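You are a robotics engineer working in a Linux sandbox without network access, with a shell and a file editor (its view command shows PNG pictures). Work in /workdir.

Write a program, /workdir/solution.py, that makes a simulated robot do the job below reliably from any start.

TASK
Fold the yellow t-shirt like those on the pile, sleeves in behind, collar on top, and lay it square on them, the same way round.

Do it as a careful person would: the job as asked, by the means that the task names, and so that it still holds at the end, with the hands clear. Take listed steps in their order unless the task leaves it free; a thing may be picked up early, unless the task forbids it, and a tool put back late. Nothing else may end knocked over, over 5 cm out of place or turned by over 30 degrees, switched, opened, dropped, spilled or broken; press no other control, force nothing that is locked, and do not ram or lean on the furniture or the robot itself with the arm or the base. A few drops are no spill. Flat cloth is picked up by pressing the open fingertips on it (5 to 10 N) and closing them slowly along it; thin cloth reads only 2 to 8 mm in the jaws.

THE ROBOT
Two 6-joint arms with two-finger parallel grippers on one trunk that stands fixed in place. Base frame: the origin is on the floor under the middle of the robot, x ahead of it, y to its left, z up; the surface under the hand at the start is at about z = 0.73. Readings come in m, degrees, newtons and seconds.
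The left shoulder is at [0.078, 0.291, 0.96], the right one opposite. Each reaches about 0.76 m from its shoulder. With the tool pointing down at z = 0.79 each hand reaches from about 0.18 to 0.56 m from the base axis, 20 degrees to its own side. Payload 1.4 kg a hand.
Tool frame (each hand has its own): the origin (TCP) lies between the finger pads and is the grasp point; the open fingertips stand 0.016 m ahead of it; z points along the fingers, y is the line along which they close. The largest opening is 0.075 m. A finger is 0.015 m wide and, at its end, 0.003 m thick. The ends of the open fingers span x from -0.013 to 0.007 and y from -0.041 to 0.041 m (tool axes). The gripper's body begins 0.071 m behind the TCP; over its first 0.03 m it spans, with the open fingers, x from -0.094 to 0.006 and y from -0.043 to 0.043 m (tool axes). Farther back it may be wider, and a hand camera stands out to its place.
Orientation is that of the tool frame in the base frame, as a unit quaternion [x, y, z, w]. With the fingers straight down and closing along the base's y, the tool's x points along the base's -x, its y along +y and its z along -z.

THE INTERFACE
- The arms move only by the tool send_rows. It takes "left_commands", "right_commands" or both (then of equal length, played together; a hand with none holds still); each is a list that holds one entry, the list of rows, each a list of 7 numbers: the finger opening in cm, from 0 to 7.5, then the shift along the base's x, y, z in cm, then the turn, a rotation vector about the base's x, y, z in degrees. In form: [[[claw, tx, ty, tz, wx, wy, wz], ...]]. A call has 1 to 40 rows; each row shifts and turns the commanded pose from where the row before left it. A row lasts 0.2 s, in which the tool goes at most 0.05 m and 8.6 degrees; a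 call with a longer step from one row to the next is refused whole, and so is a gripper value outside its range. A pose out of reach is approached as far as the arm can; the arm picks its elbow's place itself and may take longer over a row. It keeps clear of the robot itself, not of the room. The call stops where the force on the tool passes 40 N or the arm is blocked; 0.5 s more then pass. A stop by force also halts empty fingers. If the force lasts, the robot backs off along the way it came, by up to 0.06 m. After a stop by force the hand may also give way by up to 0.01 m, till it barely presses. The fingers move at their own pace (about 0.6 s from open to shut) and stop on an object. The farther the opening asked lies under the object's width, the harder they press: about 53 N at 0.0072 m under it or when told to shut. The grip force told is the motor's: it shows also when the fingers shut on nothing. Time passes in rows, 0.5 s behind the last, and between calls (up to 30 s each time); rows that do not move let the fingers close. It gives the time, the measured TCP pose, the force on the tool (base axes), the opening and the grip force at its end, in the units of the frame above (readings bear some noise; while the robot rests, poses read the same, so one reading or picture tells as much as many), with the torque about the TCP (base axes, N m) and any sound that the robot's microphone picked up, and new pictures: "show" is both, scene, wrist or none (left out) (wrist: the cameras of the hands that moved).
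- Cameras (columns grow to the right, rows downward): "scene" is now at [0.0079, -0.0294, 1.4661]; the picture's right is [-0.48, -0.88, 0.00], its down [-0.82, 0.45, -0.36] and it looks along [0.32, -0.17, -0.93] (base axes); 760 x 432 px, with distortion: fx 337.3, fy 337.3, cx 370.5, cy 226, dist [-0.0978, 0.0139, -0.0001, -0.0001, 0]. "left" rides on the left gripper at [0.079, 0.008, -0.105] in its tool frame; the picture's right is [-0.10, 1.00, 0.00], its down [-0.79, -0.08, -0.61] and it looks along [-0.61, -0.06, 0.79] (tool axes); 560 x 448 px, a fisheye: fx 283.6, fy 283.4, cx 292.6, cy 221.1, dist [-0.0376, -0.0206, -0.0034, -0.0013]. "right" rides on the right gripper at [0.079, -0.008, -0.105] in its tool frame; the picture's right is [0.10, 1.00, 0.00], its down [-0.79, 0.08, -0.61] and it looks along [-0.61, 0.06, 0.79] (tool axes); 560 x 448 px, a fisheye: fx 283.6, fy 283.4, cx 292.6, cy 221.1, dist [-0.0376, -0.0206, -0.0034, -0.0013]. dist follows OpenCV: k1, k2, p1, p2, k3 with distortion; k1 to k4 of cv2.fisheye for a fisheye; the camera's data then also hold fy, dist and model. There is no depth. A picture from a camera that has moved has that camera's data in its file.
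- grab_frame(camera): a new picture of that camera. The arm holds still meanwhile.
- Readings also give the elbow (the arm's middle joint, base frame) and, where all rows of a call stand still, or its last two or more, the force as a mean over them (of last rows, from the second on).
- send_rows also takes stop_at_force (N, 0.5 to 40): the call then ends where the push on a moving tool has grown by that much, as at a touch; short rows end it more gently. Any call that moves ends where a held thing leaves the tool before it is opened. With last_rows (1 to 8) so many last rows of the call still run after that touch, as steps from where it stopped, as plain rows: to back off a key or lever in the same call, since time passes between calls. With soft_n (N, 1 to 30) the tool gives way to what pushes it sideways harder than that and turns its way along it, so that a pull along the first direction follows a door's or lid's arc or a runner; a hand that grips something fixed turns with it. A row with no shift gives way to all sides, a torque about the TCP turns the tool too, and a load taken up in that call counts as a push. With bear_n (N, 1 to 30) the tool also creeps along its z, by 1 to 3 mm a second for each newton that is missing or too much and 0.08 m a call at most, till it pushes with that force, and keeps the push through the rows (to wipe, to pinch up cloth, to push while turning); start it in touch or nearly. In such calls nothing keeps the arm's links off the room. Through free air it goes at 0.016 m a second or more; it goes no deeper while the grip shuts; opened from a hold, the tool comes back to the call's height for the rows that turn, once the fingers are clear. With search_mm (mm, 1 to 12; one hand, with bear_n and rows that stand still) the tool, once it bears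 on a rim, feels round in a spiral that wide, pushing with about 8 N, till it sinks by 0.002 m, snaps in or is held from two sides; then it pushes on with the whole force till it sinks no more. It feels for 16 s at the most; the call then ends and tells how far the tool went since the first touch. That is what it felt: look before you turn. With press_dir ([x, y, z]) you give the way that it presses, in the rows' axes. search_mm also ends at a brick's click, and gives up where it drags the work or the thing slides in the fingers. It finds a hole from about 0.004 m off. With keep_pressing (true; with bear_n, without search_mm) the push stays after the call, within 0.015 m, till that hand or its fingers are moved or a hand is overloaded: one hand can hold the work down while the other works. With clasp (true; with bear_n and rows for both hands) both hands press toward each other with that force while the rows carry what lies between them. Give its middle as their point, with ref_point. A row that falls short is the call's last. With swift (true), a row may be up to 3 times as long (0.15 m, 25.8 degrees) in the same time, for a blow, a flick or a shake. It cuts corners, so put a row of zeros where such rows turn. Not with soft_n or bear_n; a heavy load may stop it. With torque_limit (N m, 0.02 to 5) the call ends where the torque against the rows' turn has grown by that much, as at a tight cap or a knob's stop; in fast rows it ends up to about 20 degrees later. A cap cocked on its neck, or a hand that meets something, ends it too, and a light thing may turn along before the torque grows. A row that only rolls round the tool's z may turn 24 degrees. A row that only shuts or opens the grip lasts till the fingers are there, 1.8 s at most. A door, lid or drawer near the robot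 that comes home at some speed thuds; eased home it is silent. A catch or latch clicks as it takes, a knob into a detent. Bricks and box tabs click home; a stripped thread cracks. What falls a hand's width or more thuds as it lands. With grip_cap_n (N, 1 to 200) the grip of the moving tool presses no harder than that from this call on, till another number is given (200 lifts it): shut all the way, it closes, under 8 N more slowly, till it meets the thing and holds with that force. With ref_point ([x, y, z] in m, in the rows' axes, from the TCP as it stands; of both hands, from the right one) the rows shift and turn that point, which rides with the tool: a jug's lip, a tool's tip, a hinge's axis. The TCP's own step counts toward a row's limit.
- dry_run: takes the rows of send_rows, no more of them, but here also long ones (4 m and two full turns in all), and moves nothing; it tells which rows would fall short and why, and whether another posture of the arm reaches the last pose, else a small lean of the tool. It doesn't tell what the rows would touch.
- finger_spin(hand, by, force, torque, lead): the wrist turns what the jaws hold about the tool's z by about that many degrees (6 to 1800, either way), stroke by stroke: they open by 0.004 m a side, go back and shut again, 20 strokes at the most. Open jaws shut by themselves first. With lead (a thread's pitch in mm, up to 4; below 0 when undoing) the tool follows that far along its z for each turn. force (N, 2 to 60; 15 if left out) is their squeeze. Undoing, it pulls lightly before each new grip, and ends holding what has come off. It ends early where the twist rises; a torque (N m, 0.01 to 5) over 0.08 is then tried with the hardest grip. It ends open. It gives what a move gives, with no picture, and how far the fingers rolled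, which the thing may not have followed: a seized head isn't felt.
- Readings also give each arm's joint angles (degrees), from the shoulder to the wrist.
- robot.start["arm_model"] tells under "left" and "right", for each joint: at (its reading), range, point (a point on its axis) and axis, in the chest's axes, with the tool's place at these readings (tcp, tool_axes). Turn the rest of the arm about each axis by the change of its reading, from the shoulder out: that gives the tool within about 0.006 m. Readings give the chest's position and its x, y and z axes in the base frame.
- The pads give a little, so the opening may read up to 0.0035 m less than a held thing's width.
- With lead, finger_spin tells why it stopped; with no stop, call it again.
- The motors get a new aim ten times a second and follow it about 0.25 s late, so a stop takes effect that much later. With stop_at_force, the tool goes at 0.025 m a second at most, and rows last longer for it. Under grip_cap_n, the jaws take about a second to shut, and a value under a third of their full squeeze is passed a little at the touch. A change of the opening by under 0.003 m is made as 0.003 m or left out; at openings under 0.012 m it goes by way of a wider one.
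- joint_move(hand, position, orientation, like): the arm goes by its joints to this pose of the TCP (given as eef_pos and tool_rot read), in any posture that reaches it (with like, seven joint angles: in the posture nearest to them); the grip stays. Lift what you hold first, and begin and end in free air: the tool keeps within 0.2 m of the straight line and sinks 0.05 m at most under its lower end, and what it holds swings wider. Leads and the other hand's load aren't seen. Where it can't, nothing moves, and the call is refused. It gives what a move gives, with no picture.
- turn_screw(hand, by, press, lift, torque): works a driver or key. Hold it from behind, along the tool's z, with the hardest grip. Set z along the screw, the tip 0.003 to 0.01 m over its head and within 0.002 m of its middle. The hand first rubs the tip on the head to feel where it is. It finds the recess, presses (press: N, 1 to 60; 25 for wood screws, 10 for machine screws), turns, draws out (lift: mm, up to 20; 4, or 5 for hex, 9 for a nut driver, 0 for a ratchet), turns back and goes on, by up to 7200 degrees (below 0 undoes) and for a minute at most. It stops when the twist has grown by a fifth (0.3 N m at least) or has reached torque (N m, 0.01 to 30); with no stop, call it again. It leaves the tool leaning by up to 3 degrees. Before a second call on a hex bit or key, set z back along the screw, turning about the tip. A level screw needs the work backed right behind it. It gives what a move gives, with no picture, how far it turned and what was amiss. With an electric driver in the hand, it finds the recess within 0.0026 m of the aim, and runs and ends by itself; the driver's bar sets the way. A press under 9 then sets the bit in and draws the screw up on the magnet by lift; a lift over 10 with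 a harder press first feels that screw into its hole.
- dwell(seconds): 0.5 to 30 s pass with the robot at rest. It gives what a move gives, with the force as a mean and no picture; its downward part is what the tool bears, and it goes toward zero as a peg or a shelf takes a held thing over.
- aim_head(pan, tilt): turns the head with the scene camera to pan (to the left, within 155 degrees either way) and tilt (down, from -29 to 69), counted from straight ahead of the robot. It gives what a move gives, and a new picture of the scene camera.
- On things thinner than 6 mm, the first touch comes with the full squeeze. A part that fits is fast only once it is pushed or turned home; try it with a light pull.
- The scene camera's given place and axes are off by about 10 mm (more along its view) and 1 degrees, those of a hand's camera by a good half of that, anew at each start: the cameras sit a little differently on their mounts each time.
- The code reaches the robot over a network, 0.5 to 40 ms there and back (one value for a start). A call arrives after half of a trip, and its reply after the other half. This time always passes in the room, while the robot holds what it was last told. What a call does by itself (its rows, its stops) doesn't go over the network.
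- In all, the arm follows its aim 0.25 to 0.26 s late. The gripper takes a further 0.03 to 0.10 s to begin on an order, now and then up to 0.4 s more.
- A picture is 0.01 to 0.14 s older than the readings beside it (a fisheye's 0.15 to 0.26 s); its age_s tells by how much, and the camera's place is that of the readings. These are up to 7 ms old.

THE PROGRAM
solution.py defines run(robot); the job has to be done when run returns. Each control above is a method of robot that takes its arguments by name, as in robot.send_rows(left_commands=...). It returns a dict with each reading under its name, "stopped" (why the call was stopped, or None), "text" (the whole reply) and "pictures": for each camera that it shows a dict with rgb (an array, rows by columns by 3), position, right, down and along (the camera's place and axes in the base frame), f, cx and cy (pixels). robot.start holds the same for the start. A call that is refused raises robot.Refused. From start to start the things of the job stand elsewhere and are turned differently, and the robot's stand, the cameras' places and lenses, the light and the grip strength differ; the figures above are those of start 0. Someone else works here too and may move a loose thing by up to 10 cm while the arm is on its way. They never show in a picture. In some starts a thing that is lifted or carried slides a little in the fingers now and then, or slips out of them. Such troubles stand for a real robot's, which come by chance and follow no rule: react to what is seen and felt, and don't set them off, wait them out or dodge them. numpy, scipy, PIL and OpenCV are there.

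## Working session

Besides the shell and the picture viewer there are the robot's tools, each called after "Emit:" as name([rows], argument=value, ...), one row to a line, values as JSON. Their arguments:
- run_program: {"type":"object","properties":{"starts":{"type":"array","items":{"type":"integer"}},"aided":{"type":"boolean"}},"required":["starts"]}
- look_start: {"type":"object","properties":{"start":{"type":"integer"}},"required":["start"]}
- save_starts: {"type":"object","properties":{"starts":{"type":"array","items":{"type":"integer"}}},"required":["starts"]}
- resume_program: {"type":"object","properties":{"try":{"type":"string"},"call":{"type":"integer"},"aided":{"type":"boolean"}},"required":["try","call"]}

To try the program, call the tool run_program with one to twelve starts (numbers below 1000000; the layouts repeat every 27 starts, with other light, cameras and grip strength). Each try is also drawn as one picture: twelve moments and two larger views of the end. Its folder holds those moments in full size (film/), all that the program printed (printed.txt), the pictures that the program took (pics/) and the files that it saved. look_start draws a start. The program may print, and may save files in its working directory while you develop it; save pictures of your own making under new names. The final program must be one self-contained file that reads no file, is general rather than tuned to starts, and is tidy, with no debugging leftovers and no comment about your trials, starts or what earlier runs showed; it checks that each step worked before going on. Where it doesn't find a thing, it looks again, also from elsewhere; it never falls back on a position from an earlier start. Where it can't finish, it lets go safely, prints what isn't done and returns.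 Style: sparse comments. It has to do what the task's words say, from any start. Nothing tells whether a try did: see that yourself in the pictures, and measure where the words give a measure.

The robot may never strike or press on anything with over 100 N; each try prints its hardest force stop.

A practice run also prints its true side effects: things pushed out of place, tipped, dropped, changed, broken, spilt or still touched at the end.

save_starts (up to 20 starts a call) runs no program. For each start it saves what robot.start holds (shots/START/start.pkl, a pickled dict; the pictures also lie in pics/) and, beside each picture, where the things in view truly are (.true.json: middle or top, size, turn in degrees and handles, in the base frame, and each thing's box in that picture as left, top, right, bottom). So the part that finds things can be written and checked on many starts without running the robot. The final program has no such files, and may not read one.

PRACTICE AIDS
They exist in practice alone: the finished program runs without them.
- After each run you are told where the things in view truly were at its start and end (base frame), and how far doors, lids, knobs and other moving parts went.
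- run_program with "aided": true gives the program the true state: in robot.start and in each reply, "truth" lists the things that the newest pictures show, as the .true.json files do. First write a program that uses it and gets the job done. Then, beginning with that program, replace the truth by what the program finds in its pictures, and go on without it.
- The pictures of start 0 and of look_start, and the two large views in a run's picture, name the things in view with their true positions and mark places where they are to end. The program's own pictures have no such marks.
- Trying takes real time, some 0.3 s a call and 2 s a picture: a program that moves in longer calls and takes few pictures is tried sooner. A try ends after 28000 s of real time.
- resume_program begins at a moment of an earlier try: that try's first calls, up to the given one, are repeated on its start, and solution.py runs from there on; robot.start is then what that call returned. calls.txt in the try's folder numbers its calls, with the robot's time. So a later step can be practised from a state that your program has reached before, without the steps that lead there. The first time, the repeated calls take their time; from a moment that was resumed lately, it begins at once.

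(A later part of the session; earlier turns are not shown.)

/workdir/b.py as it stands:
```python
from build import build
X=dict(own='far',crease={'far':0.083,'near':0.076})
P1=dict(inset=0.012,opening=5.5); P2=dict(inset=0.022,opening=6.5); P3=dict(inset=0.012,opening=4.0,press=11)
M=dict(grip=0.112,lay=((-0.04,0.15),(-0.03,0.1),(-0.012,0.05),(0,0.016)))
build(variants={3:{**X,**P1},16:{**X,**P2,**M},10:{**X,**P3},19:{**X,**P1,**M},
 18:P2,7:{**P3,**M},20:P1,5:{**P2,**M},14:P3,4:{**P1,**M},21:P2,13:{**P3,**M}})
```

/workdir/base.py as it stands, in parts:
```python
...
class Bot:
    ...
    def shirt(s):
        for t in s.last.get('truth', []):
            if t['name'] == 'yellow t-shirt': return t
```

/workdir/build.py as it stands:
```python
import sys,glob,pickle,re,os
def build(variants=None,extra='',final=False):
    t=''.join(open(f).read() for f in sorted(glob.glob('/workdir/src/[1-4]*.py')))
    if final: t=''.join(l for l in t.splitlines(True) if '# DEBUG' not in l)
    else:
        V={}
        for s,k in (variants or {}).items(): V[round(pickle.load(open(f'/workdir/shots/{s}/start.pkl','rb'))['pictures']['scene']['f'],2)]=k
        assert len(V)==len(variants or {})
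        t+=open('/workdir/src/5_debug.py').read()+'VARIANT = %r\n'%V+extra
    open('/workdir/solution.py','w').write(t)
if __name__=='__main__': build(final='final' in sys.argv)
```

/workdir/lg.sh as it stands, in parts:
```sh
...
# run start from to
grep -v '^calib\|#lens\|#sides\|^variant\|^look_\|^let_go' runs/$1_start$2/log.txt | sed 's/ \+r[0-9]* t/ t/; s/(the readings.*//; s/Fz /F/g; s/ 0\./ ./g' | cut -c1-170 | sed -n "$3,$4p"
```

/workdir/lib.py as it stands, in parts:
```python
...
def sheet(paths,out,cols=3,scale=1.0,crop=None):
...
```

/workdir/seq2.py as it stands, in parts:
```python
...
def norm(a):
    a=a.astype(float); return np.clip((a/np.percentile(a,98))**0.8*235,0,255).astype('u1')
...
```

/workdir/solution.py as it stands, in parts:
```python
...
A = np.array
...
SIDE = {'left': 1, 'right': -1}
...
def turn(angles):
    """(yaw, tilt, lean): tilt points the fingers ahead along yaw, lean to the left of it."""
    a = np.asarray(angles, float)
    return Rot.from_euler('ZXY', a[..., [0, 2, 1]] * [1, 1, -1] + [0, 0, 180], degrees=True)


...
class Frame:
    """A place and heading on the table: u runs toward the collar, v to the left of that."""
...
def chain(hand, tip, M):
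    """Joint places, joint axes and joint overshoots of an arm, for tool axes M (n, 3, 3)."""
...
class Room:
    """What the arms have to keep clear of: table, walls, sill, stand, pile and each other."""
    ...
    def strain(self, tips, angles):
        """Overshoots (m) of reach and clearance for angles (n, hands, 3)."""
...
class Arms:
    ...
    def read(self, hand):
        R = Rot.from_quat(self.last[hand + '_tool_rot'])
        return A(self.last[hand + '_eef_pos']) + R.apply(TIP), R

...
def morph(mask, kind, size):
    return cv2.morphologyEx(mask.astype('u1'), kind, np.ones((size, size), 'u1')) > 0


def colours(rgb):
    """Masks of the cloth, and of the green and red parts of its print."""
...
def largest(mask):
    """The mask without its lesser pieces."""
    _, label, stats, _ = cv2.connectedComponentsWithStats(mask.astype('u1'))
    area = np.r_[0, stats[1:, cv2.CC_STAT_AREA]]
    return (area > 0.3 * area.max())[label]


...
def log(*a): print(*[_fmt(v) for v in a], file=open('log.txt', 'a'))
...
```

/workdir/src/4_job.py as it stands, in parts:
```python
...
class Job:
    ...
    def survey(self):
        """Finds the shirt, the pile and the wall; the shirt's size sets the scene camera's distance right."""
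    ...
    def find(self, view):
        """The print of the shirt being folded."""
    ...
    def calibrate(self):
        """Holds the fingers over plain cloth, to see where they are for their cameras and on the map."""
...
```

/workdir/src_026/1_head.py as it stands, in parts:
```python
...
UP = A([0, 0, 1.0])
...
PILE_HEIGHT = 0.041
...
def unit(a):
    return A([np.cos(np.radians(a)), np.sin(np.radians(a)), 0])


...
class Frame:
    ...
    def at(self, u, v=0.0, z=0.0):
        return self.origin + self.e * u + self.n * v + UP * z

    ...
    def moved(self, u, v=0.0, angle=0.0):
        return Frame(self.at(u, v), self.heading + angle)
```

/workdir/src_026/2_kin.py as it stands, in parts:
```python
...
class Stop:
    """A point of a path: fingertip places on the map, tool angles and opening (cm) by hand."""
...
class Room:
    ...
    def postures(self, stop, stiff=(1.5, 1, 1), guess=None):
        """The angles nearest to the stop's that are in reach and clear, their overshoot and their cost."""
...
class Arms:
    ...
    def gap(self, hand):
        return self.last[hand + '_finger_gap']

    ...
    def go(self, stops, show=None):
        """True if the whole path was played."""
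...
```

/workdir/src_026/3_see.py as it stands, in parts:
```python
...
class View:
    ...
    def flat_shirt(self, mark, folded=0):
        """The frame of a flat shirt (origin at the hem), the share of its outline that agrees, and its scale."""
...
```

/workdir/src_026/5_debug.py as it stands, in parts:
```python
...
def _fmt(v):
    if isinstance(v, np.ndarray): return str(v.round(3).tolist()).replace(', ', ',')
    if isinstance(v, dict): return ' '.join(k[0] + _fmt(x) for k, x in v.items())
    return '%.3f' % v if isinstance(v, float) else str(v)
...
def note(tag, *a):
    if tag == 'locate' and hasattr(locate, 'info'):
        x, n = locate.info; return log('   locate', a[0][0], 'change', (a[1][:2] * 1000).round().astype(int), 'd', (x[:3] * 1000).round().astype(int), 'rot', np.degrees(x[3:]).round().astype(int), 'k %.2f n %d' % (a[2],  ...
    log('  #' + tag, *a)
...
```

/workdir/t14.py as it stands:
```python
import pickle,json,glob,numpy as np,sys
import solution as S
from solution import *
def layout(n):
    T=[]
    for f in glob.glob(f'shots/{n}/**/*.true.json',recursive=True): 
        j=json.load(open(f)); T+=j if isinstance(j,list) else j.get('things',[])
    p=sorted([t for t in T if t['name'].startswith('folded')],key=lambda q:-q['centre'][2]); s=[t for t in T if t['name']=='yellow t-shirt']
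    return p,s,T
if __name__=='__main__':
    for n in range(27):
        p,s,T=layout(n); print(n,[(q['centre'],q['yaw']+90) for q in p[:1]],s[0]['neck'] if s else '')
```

View /workdir/v/a.png

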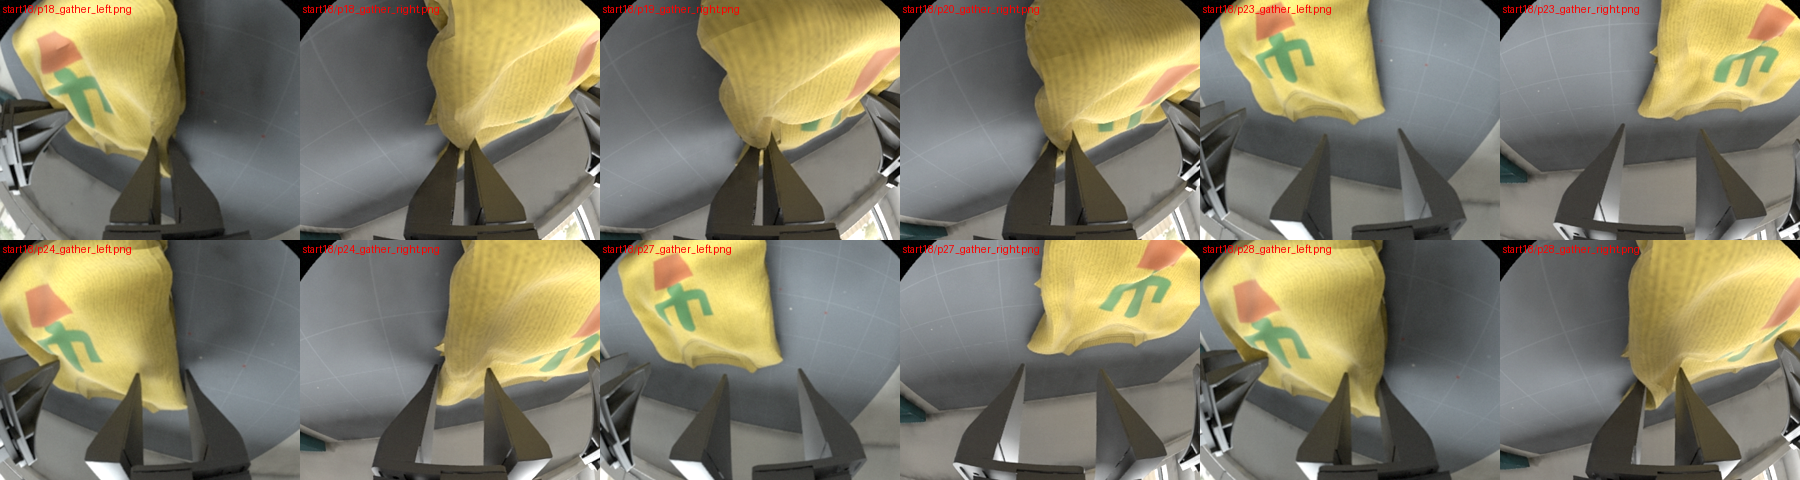

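```bash
cd /workdir && python3 - <<'E'
from solution import *
import glob,json
def jac(h,tip,a):
    M=turn(a).as_matrix()[None]; pl,ax,j=chain(h,A(tip),M)
    J=np.vstack([np.cross(ax[0],A(tip)-pl[0]).T,ax[0].T])
    Ji=np.linalg.inv(J.T)
    return np.linalg.norm(Ji[:3],axis=0).round(1), j.round(3), pl[0].round(3).tolist()
for a in ((5,29,14),(5,29,21),(1,29,26),(0,11,20),(0,18,20)):
    print(a,*jac('right',(0.415,-0.035,0.74),a))
E
grep -h '^gather' runs/027_start{21,19,3,20}/log.txt | cut -c1-200 | sed 's/ \+r[0-9]* t/ t/' | awk 'NR%2==0' | head -8; grep -l 'stopped in' runs/02[2-7]*/log.txt; ls runs/027_start18/film
```

```text
(5, 29, 14) [2.6 3.9 5.  4.1 1.4 2.2] [[-0.175 -0.172 -0.154 -0.159]] [[0.06, -0.3, 0.96], [0.076, -0.289, 0.96], [0.205, -0.199, 1.172], [0.34, -0.106, 0.981], [0.372, -0.083, 0.918], [0.372, -0.083, 0.918]]
(5, 29, 21) [2.7 4.  4.8 4.1 1.6 2.2] [[-0.19  -0.157 -0.14  -0.157]] [[0.06, -0.3, 0.96], [0.077, -0.289, 0.96], [0.209, -0.207, 1.173], [0.338, -0.127, 0.972], [0.374, -0.105, 0.912], [0.374, -0.105, 0.912]]
(1, 29, 26) [2.8 4.  4.7 4.2 1.7 2.2] [[-0.203 -0.144 -0.128 -0.147]] [[0.06, -0.3, 0.96], [0.077, -0.29, 0.96], [0.211, -0.211, 1.174], [0.33, -0.14, 0.964], [0.369, -0.116, 0.905], [0.369, -0.116, 0.905]]
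(0, 11, 20) [2.4 3.8 5.6 4.  0.8 2.3] [[-0.123 -0.224 -0.132 -0.159]] [[0.06, -0.3, 0.96], [0.078, -0.29, 0.96], [0.237, -0.203, 1.151], [0.405, -0.112, 0.987], [0.427, -0.1, 0.918], [0.427, -0.1, 0.918]]
(0, 18, 20) [2.5 3.8 5.2 4.  1.1 2.3] [[-0.15  -0.197 -0.153 -0.154]] [[0.06, -0.3, 0.96], [0.077, -0.29, 0.96], [0.223, -0.205, 1.163], [0.376, -0.116, 0.985], [0.404, -0.1, 0.918], [0.404, -0.1, 0.918]]
gather t103.2 | l 0.361 0.028 0.742 (0 12 -30) e[3,0,6] Fz 6 g 8.5/16 | r 0.363 -0.070 0.735 (1 23 28) e[0,-2,-1] Fz 4 g 7.1/7
gather t162.1 | l 0.388 0.054 0.792 (-14 19 -12) e[3,2,8] Fz 2 g 56.3/0 | r 0.353 -0.092 0.787 (-13 25 12) e[-2,-1,3] Fz 2 g 56.1/0
gather t168.9 | l 0.380 0.045 0.779 (-13 18 -12) e[-3,3,-5] Fz -2 g 56.3/0
gather t174.7 | l 0.368 0.049 0.778 (-13 18 -12) e[-4,4,-6] Fz -0 g 55.9/0
gather t103.3 | l 0.381 0.073 0.790 (0 12 -12) e[2,0,6] Fz 2 g 56.4/0 | r 0.361 -0.115 0.790 (0 17 12) e[3,2,6] Fz 2 g 56.4/0
gather t110.8 | r 0.366 -0.106 0.779 (0 16 12) e[-1,0,-5] Fz -2 g 56.4/0
gather t106.9 | l 0.367 0.099 0.790 (5 12 -12) e[3,0,6] Fz 2 g 56.1/0 | r 0.395 -0.078 0.793 (5 17 12) e[3,1,9] Fz 1 g 55.8/0
gather t113.8 | l 0.367 0.091 0.780 (5 11 -12) e[0,0,-4] Fz -1 g 55.8/0
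runs/022_start10/log.txt
runs/022_start14/log.txt
runs/022_start18/log.txt
runs/022_start19/log.txt
runs/022_start20/log.txt
runs/022_start5/log.txt
runs/022_start7/log.txt
runs/022_start8/log.txt
runs/022_start9/log.txt
runs/025_start10/log.txt
runs/025_start12/log.txt
runs/025_start19/log.txt
runs/025_start6/log.txt
runs/025_start8/log.txt
runs/027_start18/log.txt
00_0s.png
01_9s.png
02_25s.png
03_45s.png
04_64s.png
05_78s.png
06_92s.png
07_100s.png
08_122s.png
09_149s.png
10_169s.png
11_183s.png
```

```bash
cd /workdir && python3 - <<'E'
from solution import *
import lib
lib.sheet([f'runs/027_start18/film/{f}.png' for f in ('08_122s','10_169s')],'v/a.png',2,1.2)
r=Room({h:np.zeros(3) for h in SIDE},0.69,Frame((0.35,0.36),14))
print(r.strain({'left':A([0.391,0.094,0.741]),'right':A([0.416,-0.041,0.74])},A([[[6,12,-16],[5,29,14]]])).round(3))
E
for s in 10 12 19 6 8; do grep -B1 'stopped in' runs/025_start$s/log.txt | cut -c1-170 | sed 's/ \+r[0-9]* t/ t/'|head -4; done
```

```text
[[-0.171 -0.176 -0.142 -0.157 -0.064 -0.184 -0.392 -0.09  -0.108 -0.089 -0.178 -0.169 -0.153 -0.16  -0.038 -0.21  -0.607 -0.091 -0.14  -0.262 -0.071]]
fold_side t31.6 | l 0.259 0.061 0.774 (8 -4 -15) e[-3,-35,32] Fz -2 g 2.4/9 | r 0.572 0.040 0.850 (-4 45 7) e[1,-59,108] Fz 5 g 3.8/11
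    ! stopped in row 14 (right hand): the force on the tool passed its limit at 46 N (the readings are from after the stop); the commanded pose is now the measured one
--
pinch t114.2 | r 0.297 -0.074 0.735 (-37 19 -2) e[28,-19,19] Fz 5 g 0.0/0
gather t143.1 | l 0.532 0.131 0.829 (4 21 -1) e[58,90,106] Fz 0 g 43.5/0 | r 0.481 -0.034 0.740 (-6 11 14) e[5,-17,16] Fz 1 g 40.3/0
    ! stopped in row 9 (left hand): the arm was blocked (hand on something outside); the commanded pose is now the measured one
fold_side t47.5 | l 0.251 0.068 0.774 (8 -6 -16) e[1,-35,32] Fz -1 g 2.4/13 | r 0.575 0.057 0.831 (-4 48 11) e[9,-61,89] Fz 1 g 3.7/11
    ! stopped in row 14 (right hand): the force on the tool passed its limit at 40 N (the readings are from after the stop); the commanded pose is now the measured one
    ! the right forearm leant on something, up to 40 N
    ! stopped in row 3 (right hand): the arm was blocked (forearm on something outside); the commanded pose is now the measured one
--
    ! the right forearm leant on something, up to 21 N
pinch t89.7 | r 0.599 0.094 0.748 (13 59 9) e[62,50,113] Fz 2 g 3.5/9
    ! stopped in row 12 (right hand): the arm was blocked; the commanded pose is now the measured one
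--
fold_side t101.6 | l 0.297 0.022 0.799 (6 7 -22) e[3,-52,57] Fz -1 g 2.5/7 | r 0.578 0.028 0.803 (3 52 14) e[0,-59,61] Fz 0 g 3.4/9
```

View /workdir/v/a.png

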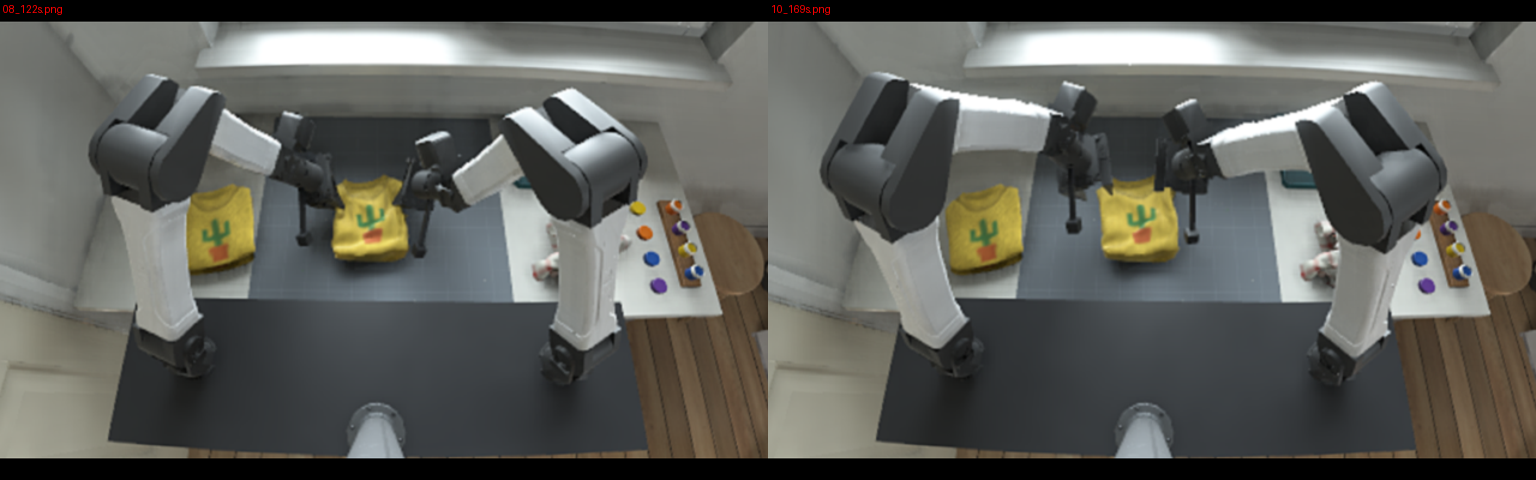

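```bash
cd /workdir && cat > t15.py <<'E'
from t14 import *
from multiprocessing import Pool
def wall_of(T):
    for t in T:
        if t['name']=='checked towel': return round(t['centre'][0]+0.386,3)
        if t['name']=='teal tray': return t['centre'][0]+0.12
        if 'window handle' in t['name']: return t['centre'][0]-0.037
    return 0.642
def ok(room,P,lean,tilt):
    room.pile=P; res=[]
    for u,z in ((0.009,0.016),(0.02,0.09)):
        st=Stop({h:P.at(u,s*0.055,PILE_HEIGHT+z) for h,s in SIDE.items()},{h:(P.heading,12,-s*35) for h,s in SIDE.items()})
        a,o,c=room.postures(st,(4,1.2,0.7)); res.append(a)
        if o>0.003 or a['right'][2]>lean+(z>0.05)*8 or max(a['right'][1],a['left'][1])>tilt+(z>0.05)*5 or max(abs(a[h][0]-P.heading) for h in SIDE)>6 or a['left'][2]>-10: return None
    return res[0]
def f(n):
    p,s,T=layout(n); P=Frame(p[0]['centre'],p[0]['yaw']+90); w=wall_of(T); room=Room({h:np.zeros(3) for h in SIDE},w,P); out='%2d %s %d wall %.3f:'%(n,P.origin[:2],P.heading,w)
    for ang in (0,30,60,90):
        for d in np.arange(0,0.26,0.02):
            a=ok(room,P.moved(-d*np.sin(np.radians(ang)),-d*np.cos(np.radians(ang))),60,29)
            if a: break
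        out+=' %d:%.2f'%(ang,d)
        if not d: out+=' '+S._fmt({h:v.round() for h,v in a.items()}); break
    return out
if __name__=='__main__': print(*Pool(2).map(f,range(27)),sep='\n')
E
OMP_NUM_THREADS=1 python3 t15.py
```

```text
 0 [0.483 0.358] 16 wall 0.642: 0:0.24 30:0.12 60:0.06 90:0.06
 1 [0.499 0.364] -27 wall 0.743: 0:0.06 30:0.02 60:0.06 90:0.02
 2 [0.348 0.448] 7 wall 0.692: 0:0.04 30:0.04 60:0.04 90:0.06
 3 [0.376 0.347] 5 wall 0.642: 0:0.00 l[5.0,12.0,-35.0] r[5.0,16.0,45.0]
 4 [0.351 0.29 ] 8 wall 0.642: 0:0.00 l[8.0,12.0,-35.0] r[8.0,12.0,35.0]
 5 [0.356 0.284] -13 wall 0.693: 0:0.00 l[-13.0,12.0,-35.0] r[-13.0,12.0,35.0]
 6 [0.408 0.45 ] 6 wall 0.643: 0:0.08 30:0.06 60:0.08 90:0.12
 7 [0.512 0.317] -14 wall 0.742: 0:0.00 l[-14.0,17.0,-28.0] r[-14.0,17.0,54.0]
 8 [0.388 0.383] 23 wall 0.642: 0:0.08 30:0.04 60:0.04 90:0.04
 9 [0.529 0.25 ] 16 wall 0.692: 0:0.24 30:0.08 60:0.04 90:0.04
10 [0.394 0.407] -6 wall 0.642: 0:0.00 l[-6.0,12.0,-35.0] r[-6.0,18.0,59.0]
11 [0.422 0.313] 15 wall 0.692: 0:0.00 l[15.0,12.0,-35.0] r[14.0,22.0,51.0]
12 [0.414 0.509] -20 wall 0.642: 0:0.10 30:0.10 60:0.24 90:0.24
13 [0.394 0.434] -31 wall 0.692: 0:0.02 30:0.02 60:0.04 90:0.24
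14 [0.381 0.391] -25 wall 0.692: 0:0.00 l[-25.0,12.0,-35.0] r[-25.0,12.0,46.0]
15 [0.364 0.475] 2 wall 0.742: 0:0.08 30:0.06 60:0.08 90:0.24
16 [0.321 0.321] 8 wall 0.692: 0:0.00 l[8.0,12.0,-35.0] r[8.0,12.0,35.0]
17 [0.493 0.47 ] -10 wall 0.742: 0:0.12 30:0.10 60:0.14 90:0.24
18 [0.346 0.38 ] 16 wall 0.693: 0:0.00 l[16.0,12.0,-32.0] r[15.0,22.0,54.0]
19 [0.468 0.353] 6 wall 0.642: 0:0.02 30:0.02 60:0.02 90:0.02
20 [0.316 0.335] 11 wall 0.642: 0:0.00 l[11.0,12.0,-33.0] r[11.0,13.0,37.0]
21 [0.376 0.265] 27 wall 0.642: 0:0.00 l[27.0,12.0,-35.0] r[27.0,19.0,42.0]
22 [0.511 0.274] 32 wall 0.742: 0:0.24 30:0.24 60:0.10 90:0.10
23 [0.396 0.335] -2 wall 0.642: 0:0.00 l[-2.0,12.0,-35.0] r[-2.0,14.0,42.0]
24 [0.551 0.469] 2 wall 0.692: 0:0.24 30:0.16 60:0.16 90:0.24
25 [0.331 0.464] -12 wall 0.642: 0:0.02 30:0.02 60:0.24 90:0.24
26 [0.273 0.429] 7 wall 0.642: 0:0.00 l[7.0,1.0,-25.0] r[7.0,13.0,56.0]
```

```bash
cd /workdir && cat > b2.py <<'E'
from build import build
build(extra='''
def run(robot):
    j=Job(robot); j.survey(); j.calibrate(); arms=j.arms
    view=j.view(0.003); shirt=view.flat_shirt(j.find(view))[0]; heading=shirt.heading
    edges={h:shirt.at(0.165,s*0.15) for h,s in SIDE.items()}; wide=0.056
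    def stop(hands, gap, press=0.0, z=0.0, out=0.0, **options):
        lean = np.interp(gap, [0.015, wide], [30, 12])
        inward, up = 0.04 - out - gap / 2 * np.cos(np.radians(lean)), 0.003 + z + gap / 2 * np.sin(np.radians(lean))
        tips = {h: edges[h] - unit(heading + 90) * SIDE[h] * inward + UP * up for h in hands}
        return Stop(tips, {h: (heading, tilt, -lean * SIDE[h]) for h in hands}, 100 * gap if gap > 0.01 else 0, press, **options)
    for tilt,press in ((29,3),(29,1),(36,3),(36,1),(20,5),(29,5)):
        ok=arms.go([stop(SIDE,wide,z=0.03), stop(SIDE, wide, rows=3), stop(SIDE, wide, press, rows=2)]+[stop(SIDE, gap, press) for gap in np.linspace(wide, 0.016, 11)[1:]] + [stop(SIDE, 0.01, press)])
        note('T',tilt,press,ok,str(arms.last['stopped'])[:30],[round(arms.last[h+'_wrist_force'][2]) for h in SIDE],[round(arms.gap(h)*1000,1) for h in SIDE])
        arms.go([stop(SIDE,wide,z=0.01,rows=4)])
    arms.go([stop(SIDE,wide,z=0.08)])
''')
E
python3 b2.py
```

```text
(no output)
```

Emit:
run_program(starts=[18,16,7,17,15,2])

```text
start 18: the program ran to its end; ended at 43 s after 17 calls; force stops 2, the hardest at 40 N; side effects: none; picture: runs/028_start18/film.png
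truly, at the start (base frame, m): yellow t-shirt middle [0.462, -0.008, 0.732], its own corners (two of the hem, then the upper outer ends) [[0.252, 0.137, 0.732], [0.261, -0.164, 0.732], [0.569, -0.235, 0.733], [0.556, 0.225, 0.733]], the middle of its top edge [0.642, -0.003, 0.732], 100% lying open; folded yellow t-shirt middle [0.346, 0.38, 0.76], turned -74.0 degrees; folded yellow t-shirt middle [0.339, 0.387, 0.74], turned -77.0 degrees; checked towel middle [0.307, -0.441, 0.752], its own corners [[0.275, -0.335, 0.731], [0.234, -0.404, 0.731], [0.371, -0.558, 0.731], [0.386, -0.385, 0.737]], 22% lying open
truly, at the end (base frame, m): yellow t-shirt middle [0.461, 0.002, 0.733], its own corners (two of the hem, then the upper outer ends) [[0.264, 0.152, 0.732], [0.27, -0.149, 0.733], [0.553, -0.226, 0.731], [0.549, 0.228, 0.731]], the middle of its top edge [0.638, 0.002, 0.732], 99% lying open; folded yellow t-shirt middle [0.346, 0.38, 0.76], turned -74.0 degrees; folded yellow t-shirt middle [0.339, 0.387, 0.74], turned -77.0 degrees; checked towel middle [0.307, -0.441, 0.752], its own corners [[0.275, -0.335, 0.731], [0.234, -0.404, 0.731], [0.371, -0.558, 0.731], [0.386, -0.385, 0.737]], 22% lying open; teal tray middle [0.572, -0.46, 0.742], turned -90.0 degrees

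start 16: the program ran to its end; ended at 39 s after 16 calls; force stops 4, the hardest at 40 N; side effects: none; picture: runs/028_start16/film.png
truly, at the start (base frame, m): yellow t-shirt middle [0.466, -0.034, 0.732], its own corners (two of the hem, then the upper outer ends) [[0.271, 0.129, 0.732], [0.251, -0.171, 0.732], [0.551, -0.271, 0.733], [0.582, 0.188, 0.733]], the middle of its top edge [0.646, -0.047, 0.732], 100% lying open; folded yellow t-shirt middle [0.321, 0.321, 0.76], turned -82.0 degrees; folded yellow t-shirt middle [0.314, 0.328, 0.74], turned -85.0 degrees; checked towel middle [0.306, -0.491, 0.752], its own corners [[0.275, -0.385, 0.731], [0.234, -0.454, 0.731], [0.371, -0.609, 0.731], [0.386, -0.435, 0.737]], 22% lying open
truly, at the end (base frame, m): yellow t-shirt middle [0.467, -0.036, 0.733], its own corners (two of the hem, then the upper outer ends) [[0.287, 0.128, 0.739], [0.26, -0.169, 0.732], [0.543, -0.268, 0.731], [0.574, 0.185, 0.732]], the middle of its top edge [0.645, -0.048, 0.732], 100% lying open; folded yellow t-shirt middle [0.321, 0.321, 0.76], turned -82.0 degrees; folded yellow t-shirt middle [0.314, 0.328, 0.74], turned -85.0 degrees; checked towel middle [0.306, -0.491, 0.752], its own corners [[0.275, -0.385, 0.731], [0.234, -0.454, 0.731], [0.371, -0.609, 0.731], [0.386, -0.435, 0.737]], 22% lying open; teal tray middle [0.572, -0.51, 0.742], turned -90.0 degrees

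start 7: the program ran to its end; ended at 43 s after 16 calls; force stops 2, the hardest at 40 N; side effects: none; picture: runs/028_start7/film.png
truly, at the start (base frame, m): yellow t-shirt middle [0.492, -0.072, 0.732], its own corners (two of the hem, then the upper outer ends) [[0.271, 0.054, 0.732], [0.306, -0.245, 0.732], [0.619, -0.289, 0.733], [0.565, 0.169, 0.733]], the middle of its top edge [0.671, -0.051, 0.732], 100% lying open; checked towel middle [0.356, -0.492, 0.752], its own corners [[0.325, -0.385, 0.731], [0.284, -0.454, 0.731], [0.421, -0.609, 0.731], [0.436, -0.435, 0.737]], 22% lying open; folded yellow t-shirt middle [0.512, 0.317, 0.76], turned -104.0 degrees; folded yellow t-shirt middle [0.505, 0.323, 0.74], turned -107.0 degrees
truly, at the end (base frame, m): yellow t-shirt middle [0.493, -0.061, 0.733], its own corners (two of the hem, then the upper outer ends) [[0.278, 0.066, 0.732], [0.315, -0.231, 0.739], [0.613, -0.279, 0.733], [0.563, 0.176, 0.731]], the middle of its top edge [0.669, -0.042, 0.732], 100% lying open; folded yellow t-shirt middle [0.512, 0.317, 0.76], turned -104.0 degrees; folded yellow t-shirt middle [0.505, 0.323, 0.74], turned -107.0 degrees; checked towel middle [0.356, -0.492, 0.752], its own corners [[0.325, -0.385, 0.731], [0.284, -0.454, 0.731], [0.421, -0.609, 0.731], [0.436, -0.435, 0.737]], 22% lying open; teal tray middle [0.622, -0.51, 0.742], turned -90.0 degrees

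start 17: the program ran to its end; ended at 43 s after 16 calls; force stops 3, the hardest at 41 N; side effects: none; picture: runs/028_start17/film.png
truly, at the start (base frame, m): yellow t-shirt middle [0.472, 0.069, 0.732], its own corners (two of the hem, then the upper outer ends) [[0.259, 0.208, 0.732], [0.276, -0.093, 0.732], [0.586, -0.155, 0.733], [0.559, 0.305, 0.733]], the middle of its top edge [0.652, 0.079, 0.732], 100% lying open; checked towel middle [0.356, -0.392, 0.752], its own corners [[0.325, -0.285, 0.731], [0.284, -0.354, 0.731], [0.421, -0.509, 0.731], [0.436, -0.335, 0.737]], 22% lying open; folded yellow t-shirt middle [0.493, 0.47, 0.76], turned -100.0 degrees; folded yellow t-shirt middle [0.486, 0.476, 0.74], turned -103.0 degrees
truly, at the end (base frame, m): yellow t-shirt middle [0.472, 0.055, 0.735], its own corners (two of the hem, then the upper outer ends) [[0.26, 0.172, 0.732], [0.35, -0.109, 0.732], [0.557, -0.148, 0.732], [0.521, 0.278, 0.731]], the middle of its top edge [0.647, 0.071, 0.732], 89% lying open; folded yellow t-shirt middle [0.493, 0.47, 0.76], turned -100.0 degrees; folded yellow t-shirt middle [0.486, 0.476, 0.74], turned -103.0 degrees; checked towel middle [0.356, -0.392, 0.752], its own corners [[0.325, -0.285, 0.731], [0.284, -0.354, 0.731], [0.421, -0.509, 0.731], [0.436, -0.335, 0.737]], 22% lying open; teal tray middle [0.622, -0.41, 0.742], turned -90.0 degrees

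start 15: the program ran to its end; ended at 41 s after 16 calls; force stops 4, the hardest at 40 N; side effects: none; picture: runs/028_start15/film.png
truly, at the start (base frame, m): yellow t-shirt middle [0.461, 0.089, 0.732], its own corners (two of the hem, then the upper outer ends) [[0.258, 0.243, 0.732], [0.254, -0.058, 0.732], [0.558, -0.143, 0.733], [0.565, 0.317, 0.733]], the middle of its top edge [0.641, 0.086, 0.732], 100% lying open; checked towel middle [0.356, -0.342, 0.752], its own corners [[0.325, -0.235, 0.731], [0.284, -0.304, 0.731], [0.421, -0.459, 0.731], [0.436, -0.285, 0.737]], 22% lying open; folded yellow t-shirt middle [0.364, 0.475, 0.76], turned -88.0 degrees; folded yellow t-shirt middle [0.358, 0.479, 0.74], turned -91.0 degrees
truly, at the end (base frame, m): yellow t-shirt middle [0.457, 0.079, 0.733], its own corners (two of the hem, then the upper outer ends) [[0.259, 0.229, 0.732], [0.261, -0.073, 0.732], [0.547, -0.147, 0.731], [0.546, 0.306, 0.732]], the middle of its top edge [0.636, 0.079, 0.732], 100% lying open; folded yellow t-shirt middle [0.364, 0.475, 0.76], turned -88.0 degrees; folded yellow t-shirt middle [0.358, 0.479, 0.74], turned -91.0 degrees; checked towel middle [0.356, -0.342, 0.752], its own corners [[0.325, -0.235, 0.731], [0.284, -0.304, 0.731], [0.421, -0.459, 0.731], [0.436, -0.285, 0.737]], 22% lying open; teal tray middle [0.622, -0.36, 0.742], turned -90.0 degrees

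start 2: the program ran to its end; ended at 37 s after 16 calls; force stops 5, the hardest at 40 N; side effects: none; picture: runs/028_start2/film.png
truly, at the start (base frame, m): yellow t-shirt middle [0.426, 0.018, 0.732], its own corners (two of the hem, then the upper outer ends) [[0.195, 0.125, 0.732], [0.255, -0.17, 0.732], [0.57, -0.188, 0.733], [0.479, 0.263, 0.733]], the middle of its top edge [0.602, 0.053, 0.732], 100% lying open; checked towel middle [0.306, -0.391, 0.752], its own corners [[0.275, -0.285, 0.731], [0.234, -0.354, 0.731], [0.371, -0.509, 0.731], [0.386, -0.335, 0.737]], 22% lying open; folded yellow t-shirt middle [0.348, 0.448, 0.76], turned -83.0 degrees; folded yellow t-shirt middle [0.342, 0.455, 0.74], turned -86.0 degrees
truly, at the end (base frame, m): yellow t-shirt middle [0.427, 0.018, 0.733], its own corners (two of the hem, then the upper outer ends) [[0.208, 0.129, 0.732], [0.263, -0.167, 0.732], [0.551, -0.184, 0.731], [0.473, 0.258, 0.731]], the middle of its top edge [0.602, 0.052, 0.732], 100% lying open; checked towel middle [0.306, -0.391, 0.752], its own corners [[0.275, -0.285, 0.731], [0.234, -0.354, 0.731], [0.371, -0.509, 0.731], [0.386, -0.335, 0.737]], 22% lying open; folded yellow t-shirt middle [0.348, 0.448, 0.76], turned -83.0 degrees; folded yellow t-shirt middle [0.342, 0.455, 0.74], turned -86.0 degrees; teal tray middle [0.572, -0.41, 0.742], turned -90.0 degrees
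```

```bash
cd /workdir; for s in 18 16 7 17 15 2; do echo "$s: $(grep '#T' runs/028_start$s/log.txt | sed 's/  #T//; s/None//; s/, /,/g' | tr '\n' '|')"; grep '^    !' runs/028_start$s/log.txt | cut -c1-120; done
```

```text
18:  29 3 False stopped in row 16 (right hand) [2,0] [27.8,31.6]| 29 1 True  [1,3] [0.0,2.9]| 36 3 True  [2,5] [2.9,1.3]| 36 1 True  [2,2] [2.2,2.1]| 20 5 True  [3,4] [3.0,1.6]| 29 5 False stopped in row 12 (right hand) [2,2] [36.4,36.2]|
    ! stopped in row 16 (right hand): the force on the tool passed its limit at 40 N (the readings are from after the st
    ! stopped in row 12 (right hand): the force on the tool passed its limit at 40 N (the readings are from after the st
16:  29 3 False stopped in row 20 (left hand): [1,1] [1.9,2.7]| 29 1 True  [4,3] [2.7,2.6]| 36 3 False stopped in row 12 (left hand): [0,3] [32.0,31.5]| 36 1 True  [4,2] [2.6,2.6]| 20 5 False stopped in row 15 (left hand): [1,2] [28.4,23.5]| 29 5 False stopped in row 14 (left hand): [2,1] [32.1,28.2]|
    ! stopped in row 20 (left hand): the force on the tool passed its limit at 40 N (the readings are from after the sto
    ! stopped in row 12 (left hand): the force on the tool passed its limit at 40 N (the readings are from after the sto
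    ! stopped in row 15 (left hand): the force on the tool passed its limit at 40 N (the readings are from after the sto
    ! stopped in row 14 (left hand): the force on the tool passed its limit at 40 N (the readings are from after the sto
7:  29 3 True  [2,3] [1.1,2.6]| 29 1 True  [2,1] [0.0,2.1]| 36 3 True  [3,2] [2.6,0.0]| 36 1 True  [1,2] [0.0,1.6]| 20 5 False stopped in row 17 (left hand): [1,1] [13.6,15.8]| 29 5 False stopped in row 15 (right hand) [0,1] [23.5,23.8]|
    ! stopped in row 17 (left hand): the force on the tool passed its limit at 40 N (the readings are from after the sto
    ! stopped in row 15 (right hand): the force on the tool passed its limit at 40 N (the readings are from after the st
17:  29 3 True  [3,8] [3.1,3.1]| 29 1 False stopped in row 12 (right hand) [0,3] [32.6,31.5]| 36 3 True  [4,8] [1.8,2.2]| 36 1 False stopped in row 17 (right hand) [1,2] [1.5,2.6]| 20 5 True  [2,20] [0.0,0.0]| 29 5 False stopped in row 18 (left hand): [6,9] [15.6,0.0]|
    ! stopped in row 12 (right hand): the force on the tool passed its limit at 40 N (the readings are from after the st
    ! stopped in row 17 (right hand): the force on the tool passed its limit at 41 N (the readings are from after the st
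    ! stopped in row 18 (left hand): the force on the tool passed its limit at 40 N (the readings are from after the sto
15:  29 3 False stopped in row 18 (left hand): [0,1] [17.6,20.2]| 29 1 True  [3,1] [3.4,0.0]| 36 3 False stopped in row 13 (left hand): [2,1] [32.0,28.4]| 36 1 True  [3,2] [2.5,2.0]| 20 5 False stopped in row 17 (left hand): [2,0] [20.2,14.8]| 29 5 False stopped in row 15 (right hand) [3,2] [23.6,23.9]|
    ! stopped in row 18 (left hand): the force on the tool passed its limit at 40 N (the readings are from after the sto
    ! stopped in row 13 (left hand): the force on the tool passed its limit at 40 N (the readings are from after the sto
    ! stopped in row 17 (left hand): the force on the tool passed its limit at 40 N (the readings are from after the sto
    ! stopped in row 15 (right hand): the force on the tool passed its limit at 40 N (the readings are from after the st
2:  29 3 False stopped in row 17 (right hand) [4,2] [23.4,24.0]| 29 1 False stopped in row 15 (left hand): [2,3] [24.1,20.0]| 36 3 False stopped in row 6 (right hand): [-2,1] [56.0,55.5]| 36 1 False stopped in row 12 (right hand) [0,2] [32.1,31.8]| 20 5 True  [5,7] [1.0,2.5]| 29 5 False stopped in row 14 (right hand) [1,3] [28.3,31.6]|
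    ! stopped in row 17 (right hand): the force on the tool passed its limit at 40 N (the readings are from after the st
    ! stopped in row 15 (left hand): the force on the tool passed its limit at 40 N (the readings are from after the sto
    ! stopped in row 6 (right hand): the force on the tool passed its limit at 40 N (the readings are from after the sto
    ! stopped in row 12 (right hand): the force on the tool passed its limit at 40 N (the readings are from after the st
    ! stopped in row 14 (right hand): the force on the tool passed its limit at 40 N (the readings are from after the st
```

```bash
cd /workdir && sed -i 's/for ang in (0,30,60,90)/for ang in (0,15,25)/; s/,60,29)/,60,36)/' t15.py && python3 b.py && OMP_NUM_THREADS=1 python3 t15.py | grep -v ' 0:0.00'
```

```text
 0 [0.483 0.358] 16 wall 0.642: 0:0.24 15:0.12 25:0.04
 1 [0.499 0.364] -27 wall 0.743: 0:0.06 15:0.06 25:0.06
 2 [0.348 0.448] 7 wall 0.692: 0:0.04 15:0.04 25:0.04
 6 [0.408 0.45 ] 6 wall 0.643: 0:0.08 15:0.08 25:0.06
 8 [0.388 0.383] 23 wall 0.642: 0:0.02 15:0.02 25:0.02
12 [0.414 0.509] -20 wall 0.642: 0:0.10 15:0.10 25:0.10
13 [0.394 0.434] -31 wall 0.692: 0:0.02 15:0.02 25:0.02
15 [0.364 0.475] 2 wall 0.742: 0:0.08 15:0.06 25:0.06
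17 [0.493 0.47 ] -10 wall 0.742: 0:0.12 15:0.10 25:0.10
19 [0.468 0.353] 6 wall 0.642: 0:0.02 15:0.02 25:0.02
22 [0.511 0.274] 32 wall 0.742: 0:0.24 15:0.24 25:0.18
24 [0.551 0.469] 2 wall 0.692: 0:0.24 15:0.18 25:0.16
25 [0.331 0.464] -12 wall 0.642: 0:0.02 15:0.02 25:0.02
```

```bash
cd /workdir && cat > t16.py <<'E'
from t15 import *
def show(n,moves):
    p,s,T=layout(n); P0=Frame(p[0]['centre'],p[0]['yaw']+90); w=wall_of(T); room=Room({h:np.zeros(3) for h in SIDE},w,P0)
    for m in moves:
        P=room.pile=P0.moved(*m); out='%d %s'%(n,m)
        for u,z in ((0.005,0.016),(0.015,0.09)):
            st=Stop({h:P.at(u,s*0.055,PILE_HEIGHT+z) for h,s in SIDE.items()},{h:(P.heading,12,-s*35) for h,s in SIDE.items()})
            a,o,c=room.postures(st,(3,1.2,0.7)); out+='  '+S._fmt({h:(v-[P.heading,0,0]).round().astype(int) for h,v in a.items()})+' o%.3f c%d'%(o,c)
        print(out)
for n in (0,22,9,1,8,19): show(n,[(0,0,0),(-0.015,-0.035,0),(0,-0.05,-12),(-0.03,-0.07,-12)])
show(24,[(-0.05,-0.14,0),(-0.07,-0.15,0),(-0.04,-0.16,-15)])
E
python3 t16.py
```

```text
0 (0, 0, 0)  l[0,12,-35] r[-4,45,66] o0.001 c1132  l[0,12,-35] r[-4,44,71] o0.000 c1133
0 (-0.015, -0.035, 0)  l[0,12,-35] r[-3,33,59] o0.000 c486  l[0,12,-35] r[-4,41,51] o0.000 c722
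0 (0, -0.05, -12)  l[1,24,-36] r[-1,29,51] o0.000 c387  l[2,23,-36] r[-3,33,50] o0.000 c514
0 (-0.03, -0.07, -12)  l[1,19,-36] r[-1,18,47] o0.000 c102  l[0,13,-35] r[-2,23,46] o0.000 c137
22 (0, 0, 0)  l[0,12,-35] r[-4,49,51] o0.000 c1120  l[0,12,-35] r[-5,50,60] o0.000 c1269
22 (-0.015, -0.035, 0)  l[0,12,-35] r[-3,44,48] o0.000 c817  l[0,12,-35] r[-4,45,55] o0.000 c965
22 (0, -0.05, -12)  l[0,12,-35] r[-3,36,54] o0.000 c523  l[0,12,-35] r[-3,37,59] o0.000 c630
22 (-0.03, -0.07, -12)  l[0,12,-35] r[-2,29,48] o0.000 c269  l[0,12,-35] r[-2,31,54] o0.000 c363
9 (0, 0, 0)  l[0,12,-35] r[-2,33,54] o0.000 c426  l[0,12,-35] r[-3,33,67] o0.000 c606
9 (-0.015, -0.035, 0)  l[0,12,-35] r[-1,30,43] o0.000 c255  l[0,12,-35] r[0,42,29] o0.000 c652
9 (0, -0.05, -12)  l[1,21,-28] r[-1,26,38] o0.000 c227  l[1,21,-36] r[-3,31,38] o0.000 c374
9 (-0.03, -0.07, -12)  l[1,17,-33] r[0,17,38] o0.000 c37  l[0,12,-35] r[-1,22,38] o0.000 c75
1 (0, 0, 0)  l[0,18,-17] r[0,14,60] o0.000 c258  l[9,57,-41] r[0,15,60] o0.000 c2000
1 (-0.015, -0.035, 0)  l[0,10,-20] r[0,13,46] o0.000 c87  l[0,8,8] r[0,13,48] o0.000 c519
1 (0, -0.05, -12)  l[0,16,-20] r[0,12,42] o0.000 c80  l[9,40,-47] r[0,12,44] o0.000 c957
1 (-0.03, -0.07, -12)  l[1,11,-26] r[0,12,36] o0.000 c21  l[1,15,-21] r[0,12,38] o0.000 c61
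8 (0, 0, 0)  l[0,12,-35] r[-3,34,61] o0.000 c564  l[0,12,-34] r[-3,34,66] o0.000 c633
8 (-0.015, -0.035, 0)  l[0,12,-35] r[-2,27,54] o0.000 c261  l[0,12,-35] r[-2,28,59] o0.000 c333
8 (0, -0.05, -12)  l[0,12,-35] r[-1,20,51] o0.000 c106  l[0,12,-35] r[-1,21,55] o0.000 c154
8 (-0.03, -0.07, -12)  l[0,12,-35] r[0,15,42] o0.000 c18  l[0,12,-35] r[0,17,46] o0.000 c45
19 (0, 0, 0)  l[0,14,-36] r[-2,27,62] o0.000 c381  l[0,12,-35] r[-2,27,66] o0.000 c420
19 (-0.015, -0.035, 0)  l[0,12,-35] r[-1,20,52] o0.000 c127  l[0,12,-35] r[-1,21,56] o0.000 c176
19 (0, -0.05, -12)  l[1,27,-35] r[-1,15,46] o0.000 c200  l[2,26,-33] r[-1,16,50] o0.000 c215
19 (-0.03, -0.07, -12)  l[1,19,-35] r[0,12,37] o0.000 c40  l[0,13,-35] r[0,14,41] o0.000 c11
24 (-0.05, -0.14, 0)  l[0,15,-36] r[-2,27,62] o0.000 c365  l[0,12,-35] r[-2,28,64] o0.000 c402
24 (-0.07, -0.15, 0)  l[0,12,-35] r[-1,22,56] o0.000 c181  l[0,12,-35] r[-1,22,59] o0.000 c229
24 (-0.04, -0.16, -15)  l[4,31,-63] r[-1,17,52] o0.000 c614  l[0,19,-12] r[-1,18,55] o0.000 c291
```

```bash
cd /workdir && python3 - <<'E'
import glob,re,json,lib,numpy as np,cv2
from PIL import Image,ImageDraw
import solution as S
ims=[]
for run,s in (('027',7),('026',6),('026',19),('026',10)):
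    L=open(f'runs/{run}_start{s}/log.txt').read().split('\n')
    print(run,s,[l.split('locate')[1] for l in L if 'locate' in l and float(re.search(r'k ([\d.]+)',l)[1])<0.7])
for pat in ('027_start7/p07*right','027_start7/p12*left','026_start6/p1[56]*gather*left','026_start6/p1[56]*gather*right','026_start19/p11*','026_start10/p12*gather*right'):
    P=sorted(glob.glob(f'runs/{pat}*.png'))
    if not P: print('none',pat); continue
    a=np.array(Image.open(P[0]).convert('RGB')); c,g,r=S.colours(a); c=S.largest(c)
    b=np.clip((a/np.percentile(a,97))**0.8*235,0,255).astype('u1')
    for m,col in ((c,(255,0,255)),(g,(0,255,255)),(r,(255,255,255))): b[S.morph(m,cv2.MORPH_GRADIENT,2)]=col
    im=Image.fromarray(b); ImageDraw.Draw(im).text((3,3),P[0][5:],fill='red'); ims.append(im.crop((0,0,560,380)))
W=Image.new('RGB',(560*3,760))
for i,im in enumerate(ims): W.paste(im,(i%3*560,i//3*380))
W.save('v/a.png')
E
ls runs/027_start7/p*.png | xargs -n1 basename | tr '\n' ' '
```

```text
027 7 [' l change [29,1] d [10,4,4] rot [-1,-4,2] k 0.52 n 296', ' l change [18,8] d [-1,11,7] rot [-2,-5,0] k 0.57 n 266', ' l change [3,-9] d [1,2,3] rot [-1,-3,0] k 0.59 n 382', ' r change [4,11] d [-18,-1,5] rot [-1,0,-2] k 0.65 n 388', ' r change [0,3] d [-20,0,1] rot [1,-3,-4] k 0.68 n 361']
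026 6 [' l change [-8,19] d [-18,9,0] rot [3,0,0] k 0.61 n 365', ' r change [-2,-1] d [-14,-13,0] rot [-1,-1,-2] k 0.52 n 433', ' l change [-1,4] d [-17,12,0] rot [2,1,1] k 0.69 n 345', ' r change [-2,-1] d [-15,-13,0] rot [-2,-1,-2] k 0.53 n 403']
026 19 [' l change [17,0] d [17,-5,7] rot [1,-6,-3] k 0.38 n 259', ' l change [15,-9] d [15,-14,5] rot [-4,-5,1] k 0.50 n 411', ' l change [6,-11] d [7,-16,5] rot [-5,-6,2] k 0.52 n 412', ' r change [4,4] d [2,-28,4] rot [0,1,-1] k 0.65 n 342', ' l change [0,0] d [1,-30,-1] rot [-2,0,-2] k 0.00 n 343']
026 10 [' r change [-11,-10] d [-21,-38,-4] rot [-7,2,1] k 0.56 n 225', ' l change [22,5] d [-5,-9,3] rot [0,-2,3] k 0.64 n 291']
p01_look_survey_scene.png p02_calibrate_left.png p02_calibrate_right.png p03_fold_side_left.png p03_fold_side_right.png p04_fold_side_left.png p04_fold_side_right.png p05_look_fold_side_scene.png p06_fold_side_left.png p06_fold_side_right.png p07_fold_side_left.png p07_fold_side_right.png p08_look_retreat_scene.png p09_fold_side_left.png p09_fold_side_right.png p10_fold_side_left.png p10_fold_side_right.png p11_look_fold_side_scene.png p12_fold_half_left.png p12_fold_half_right.png p13_fold_half_left.png p13_fold_half_right.png p13_fold_half_scene.png p14_look_fold_half_scene.png p15_stack_left.png p15_stack_right.png p16_gather_left.png p16_gather_right.png p17_gather_left.png p17_gather_right.png p18_stack_left.png p18_stack_right.png p18_stack_scene.png p19_stack_left.png p19_stack_right.png p20_look_stack_scene.png 
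```

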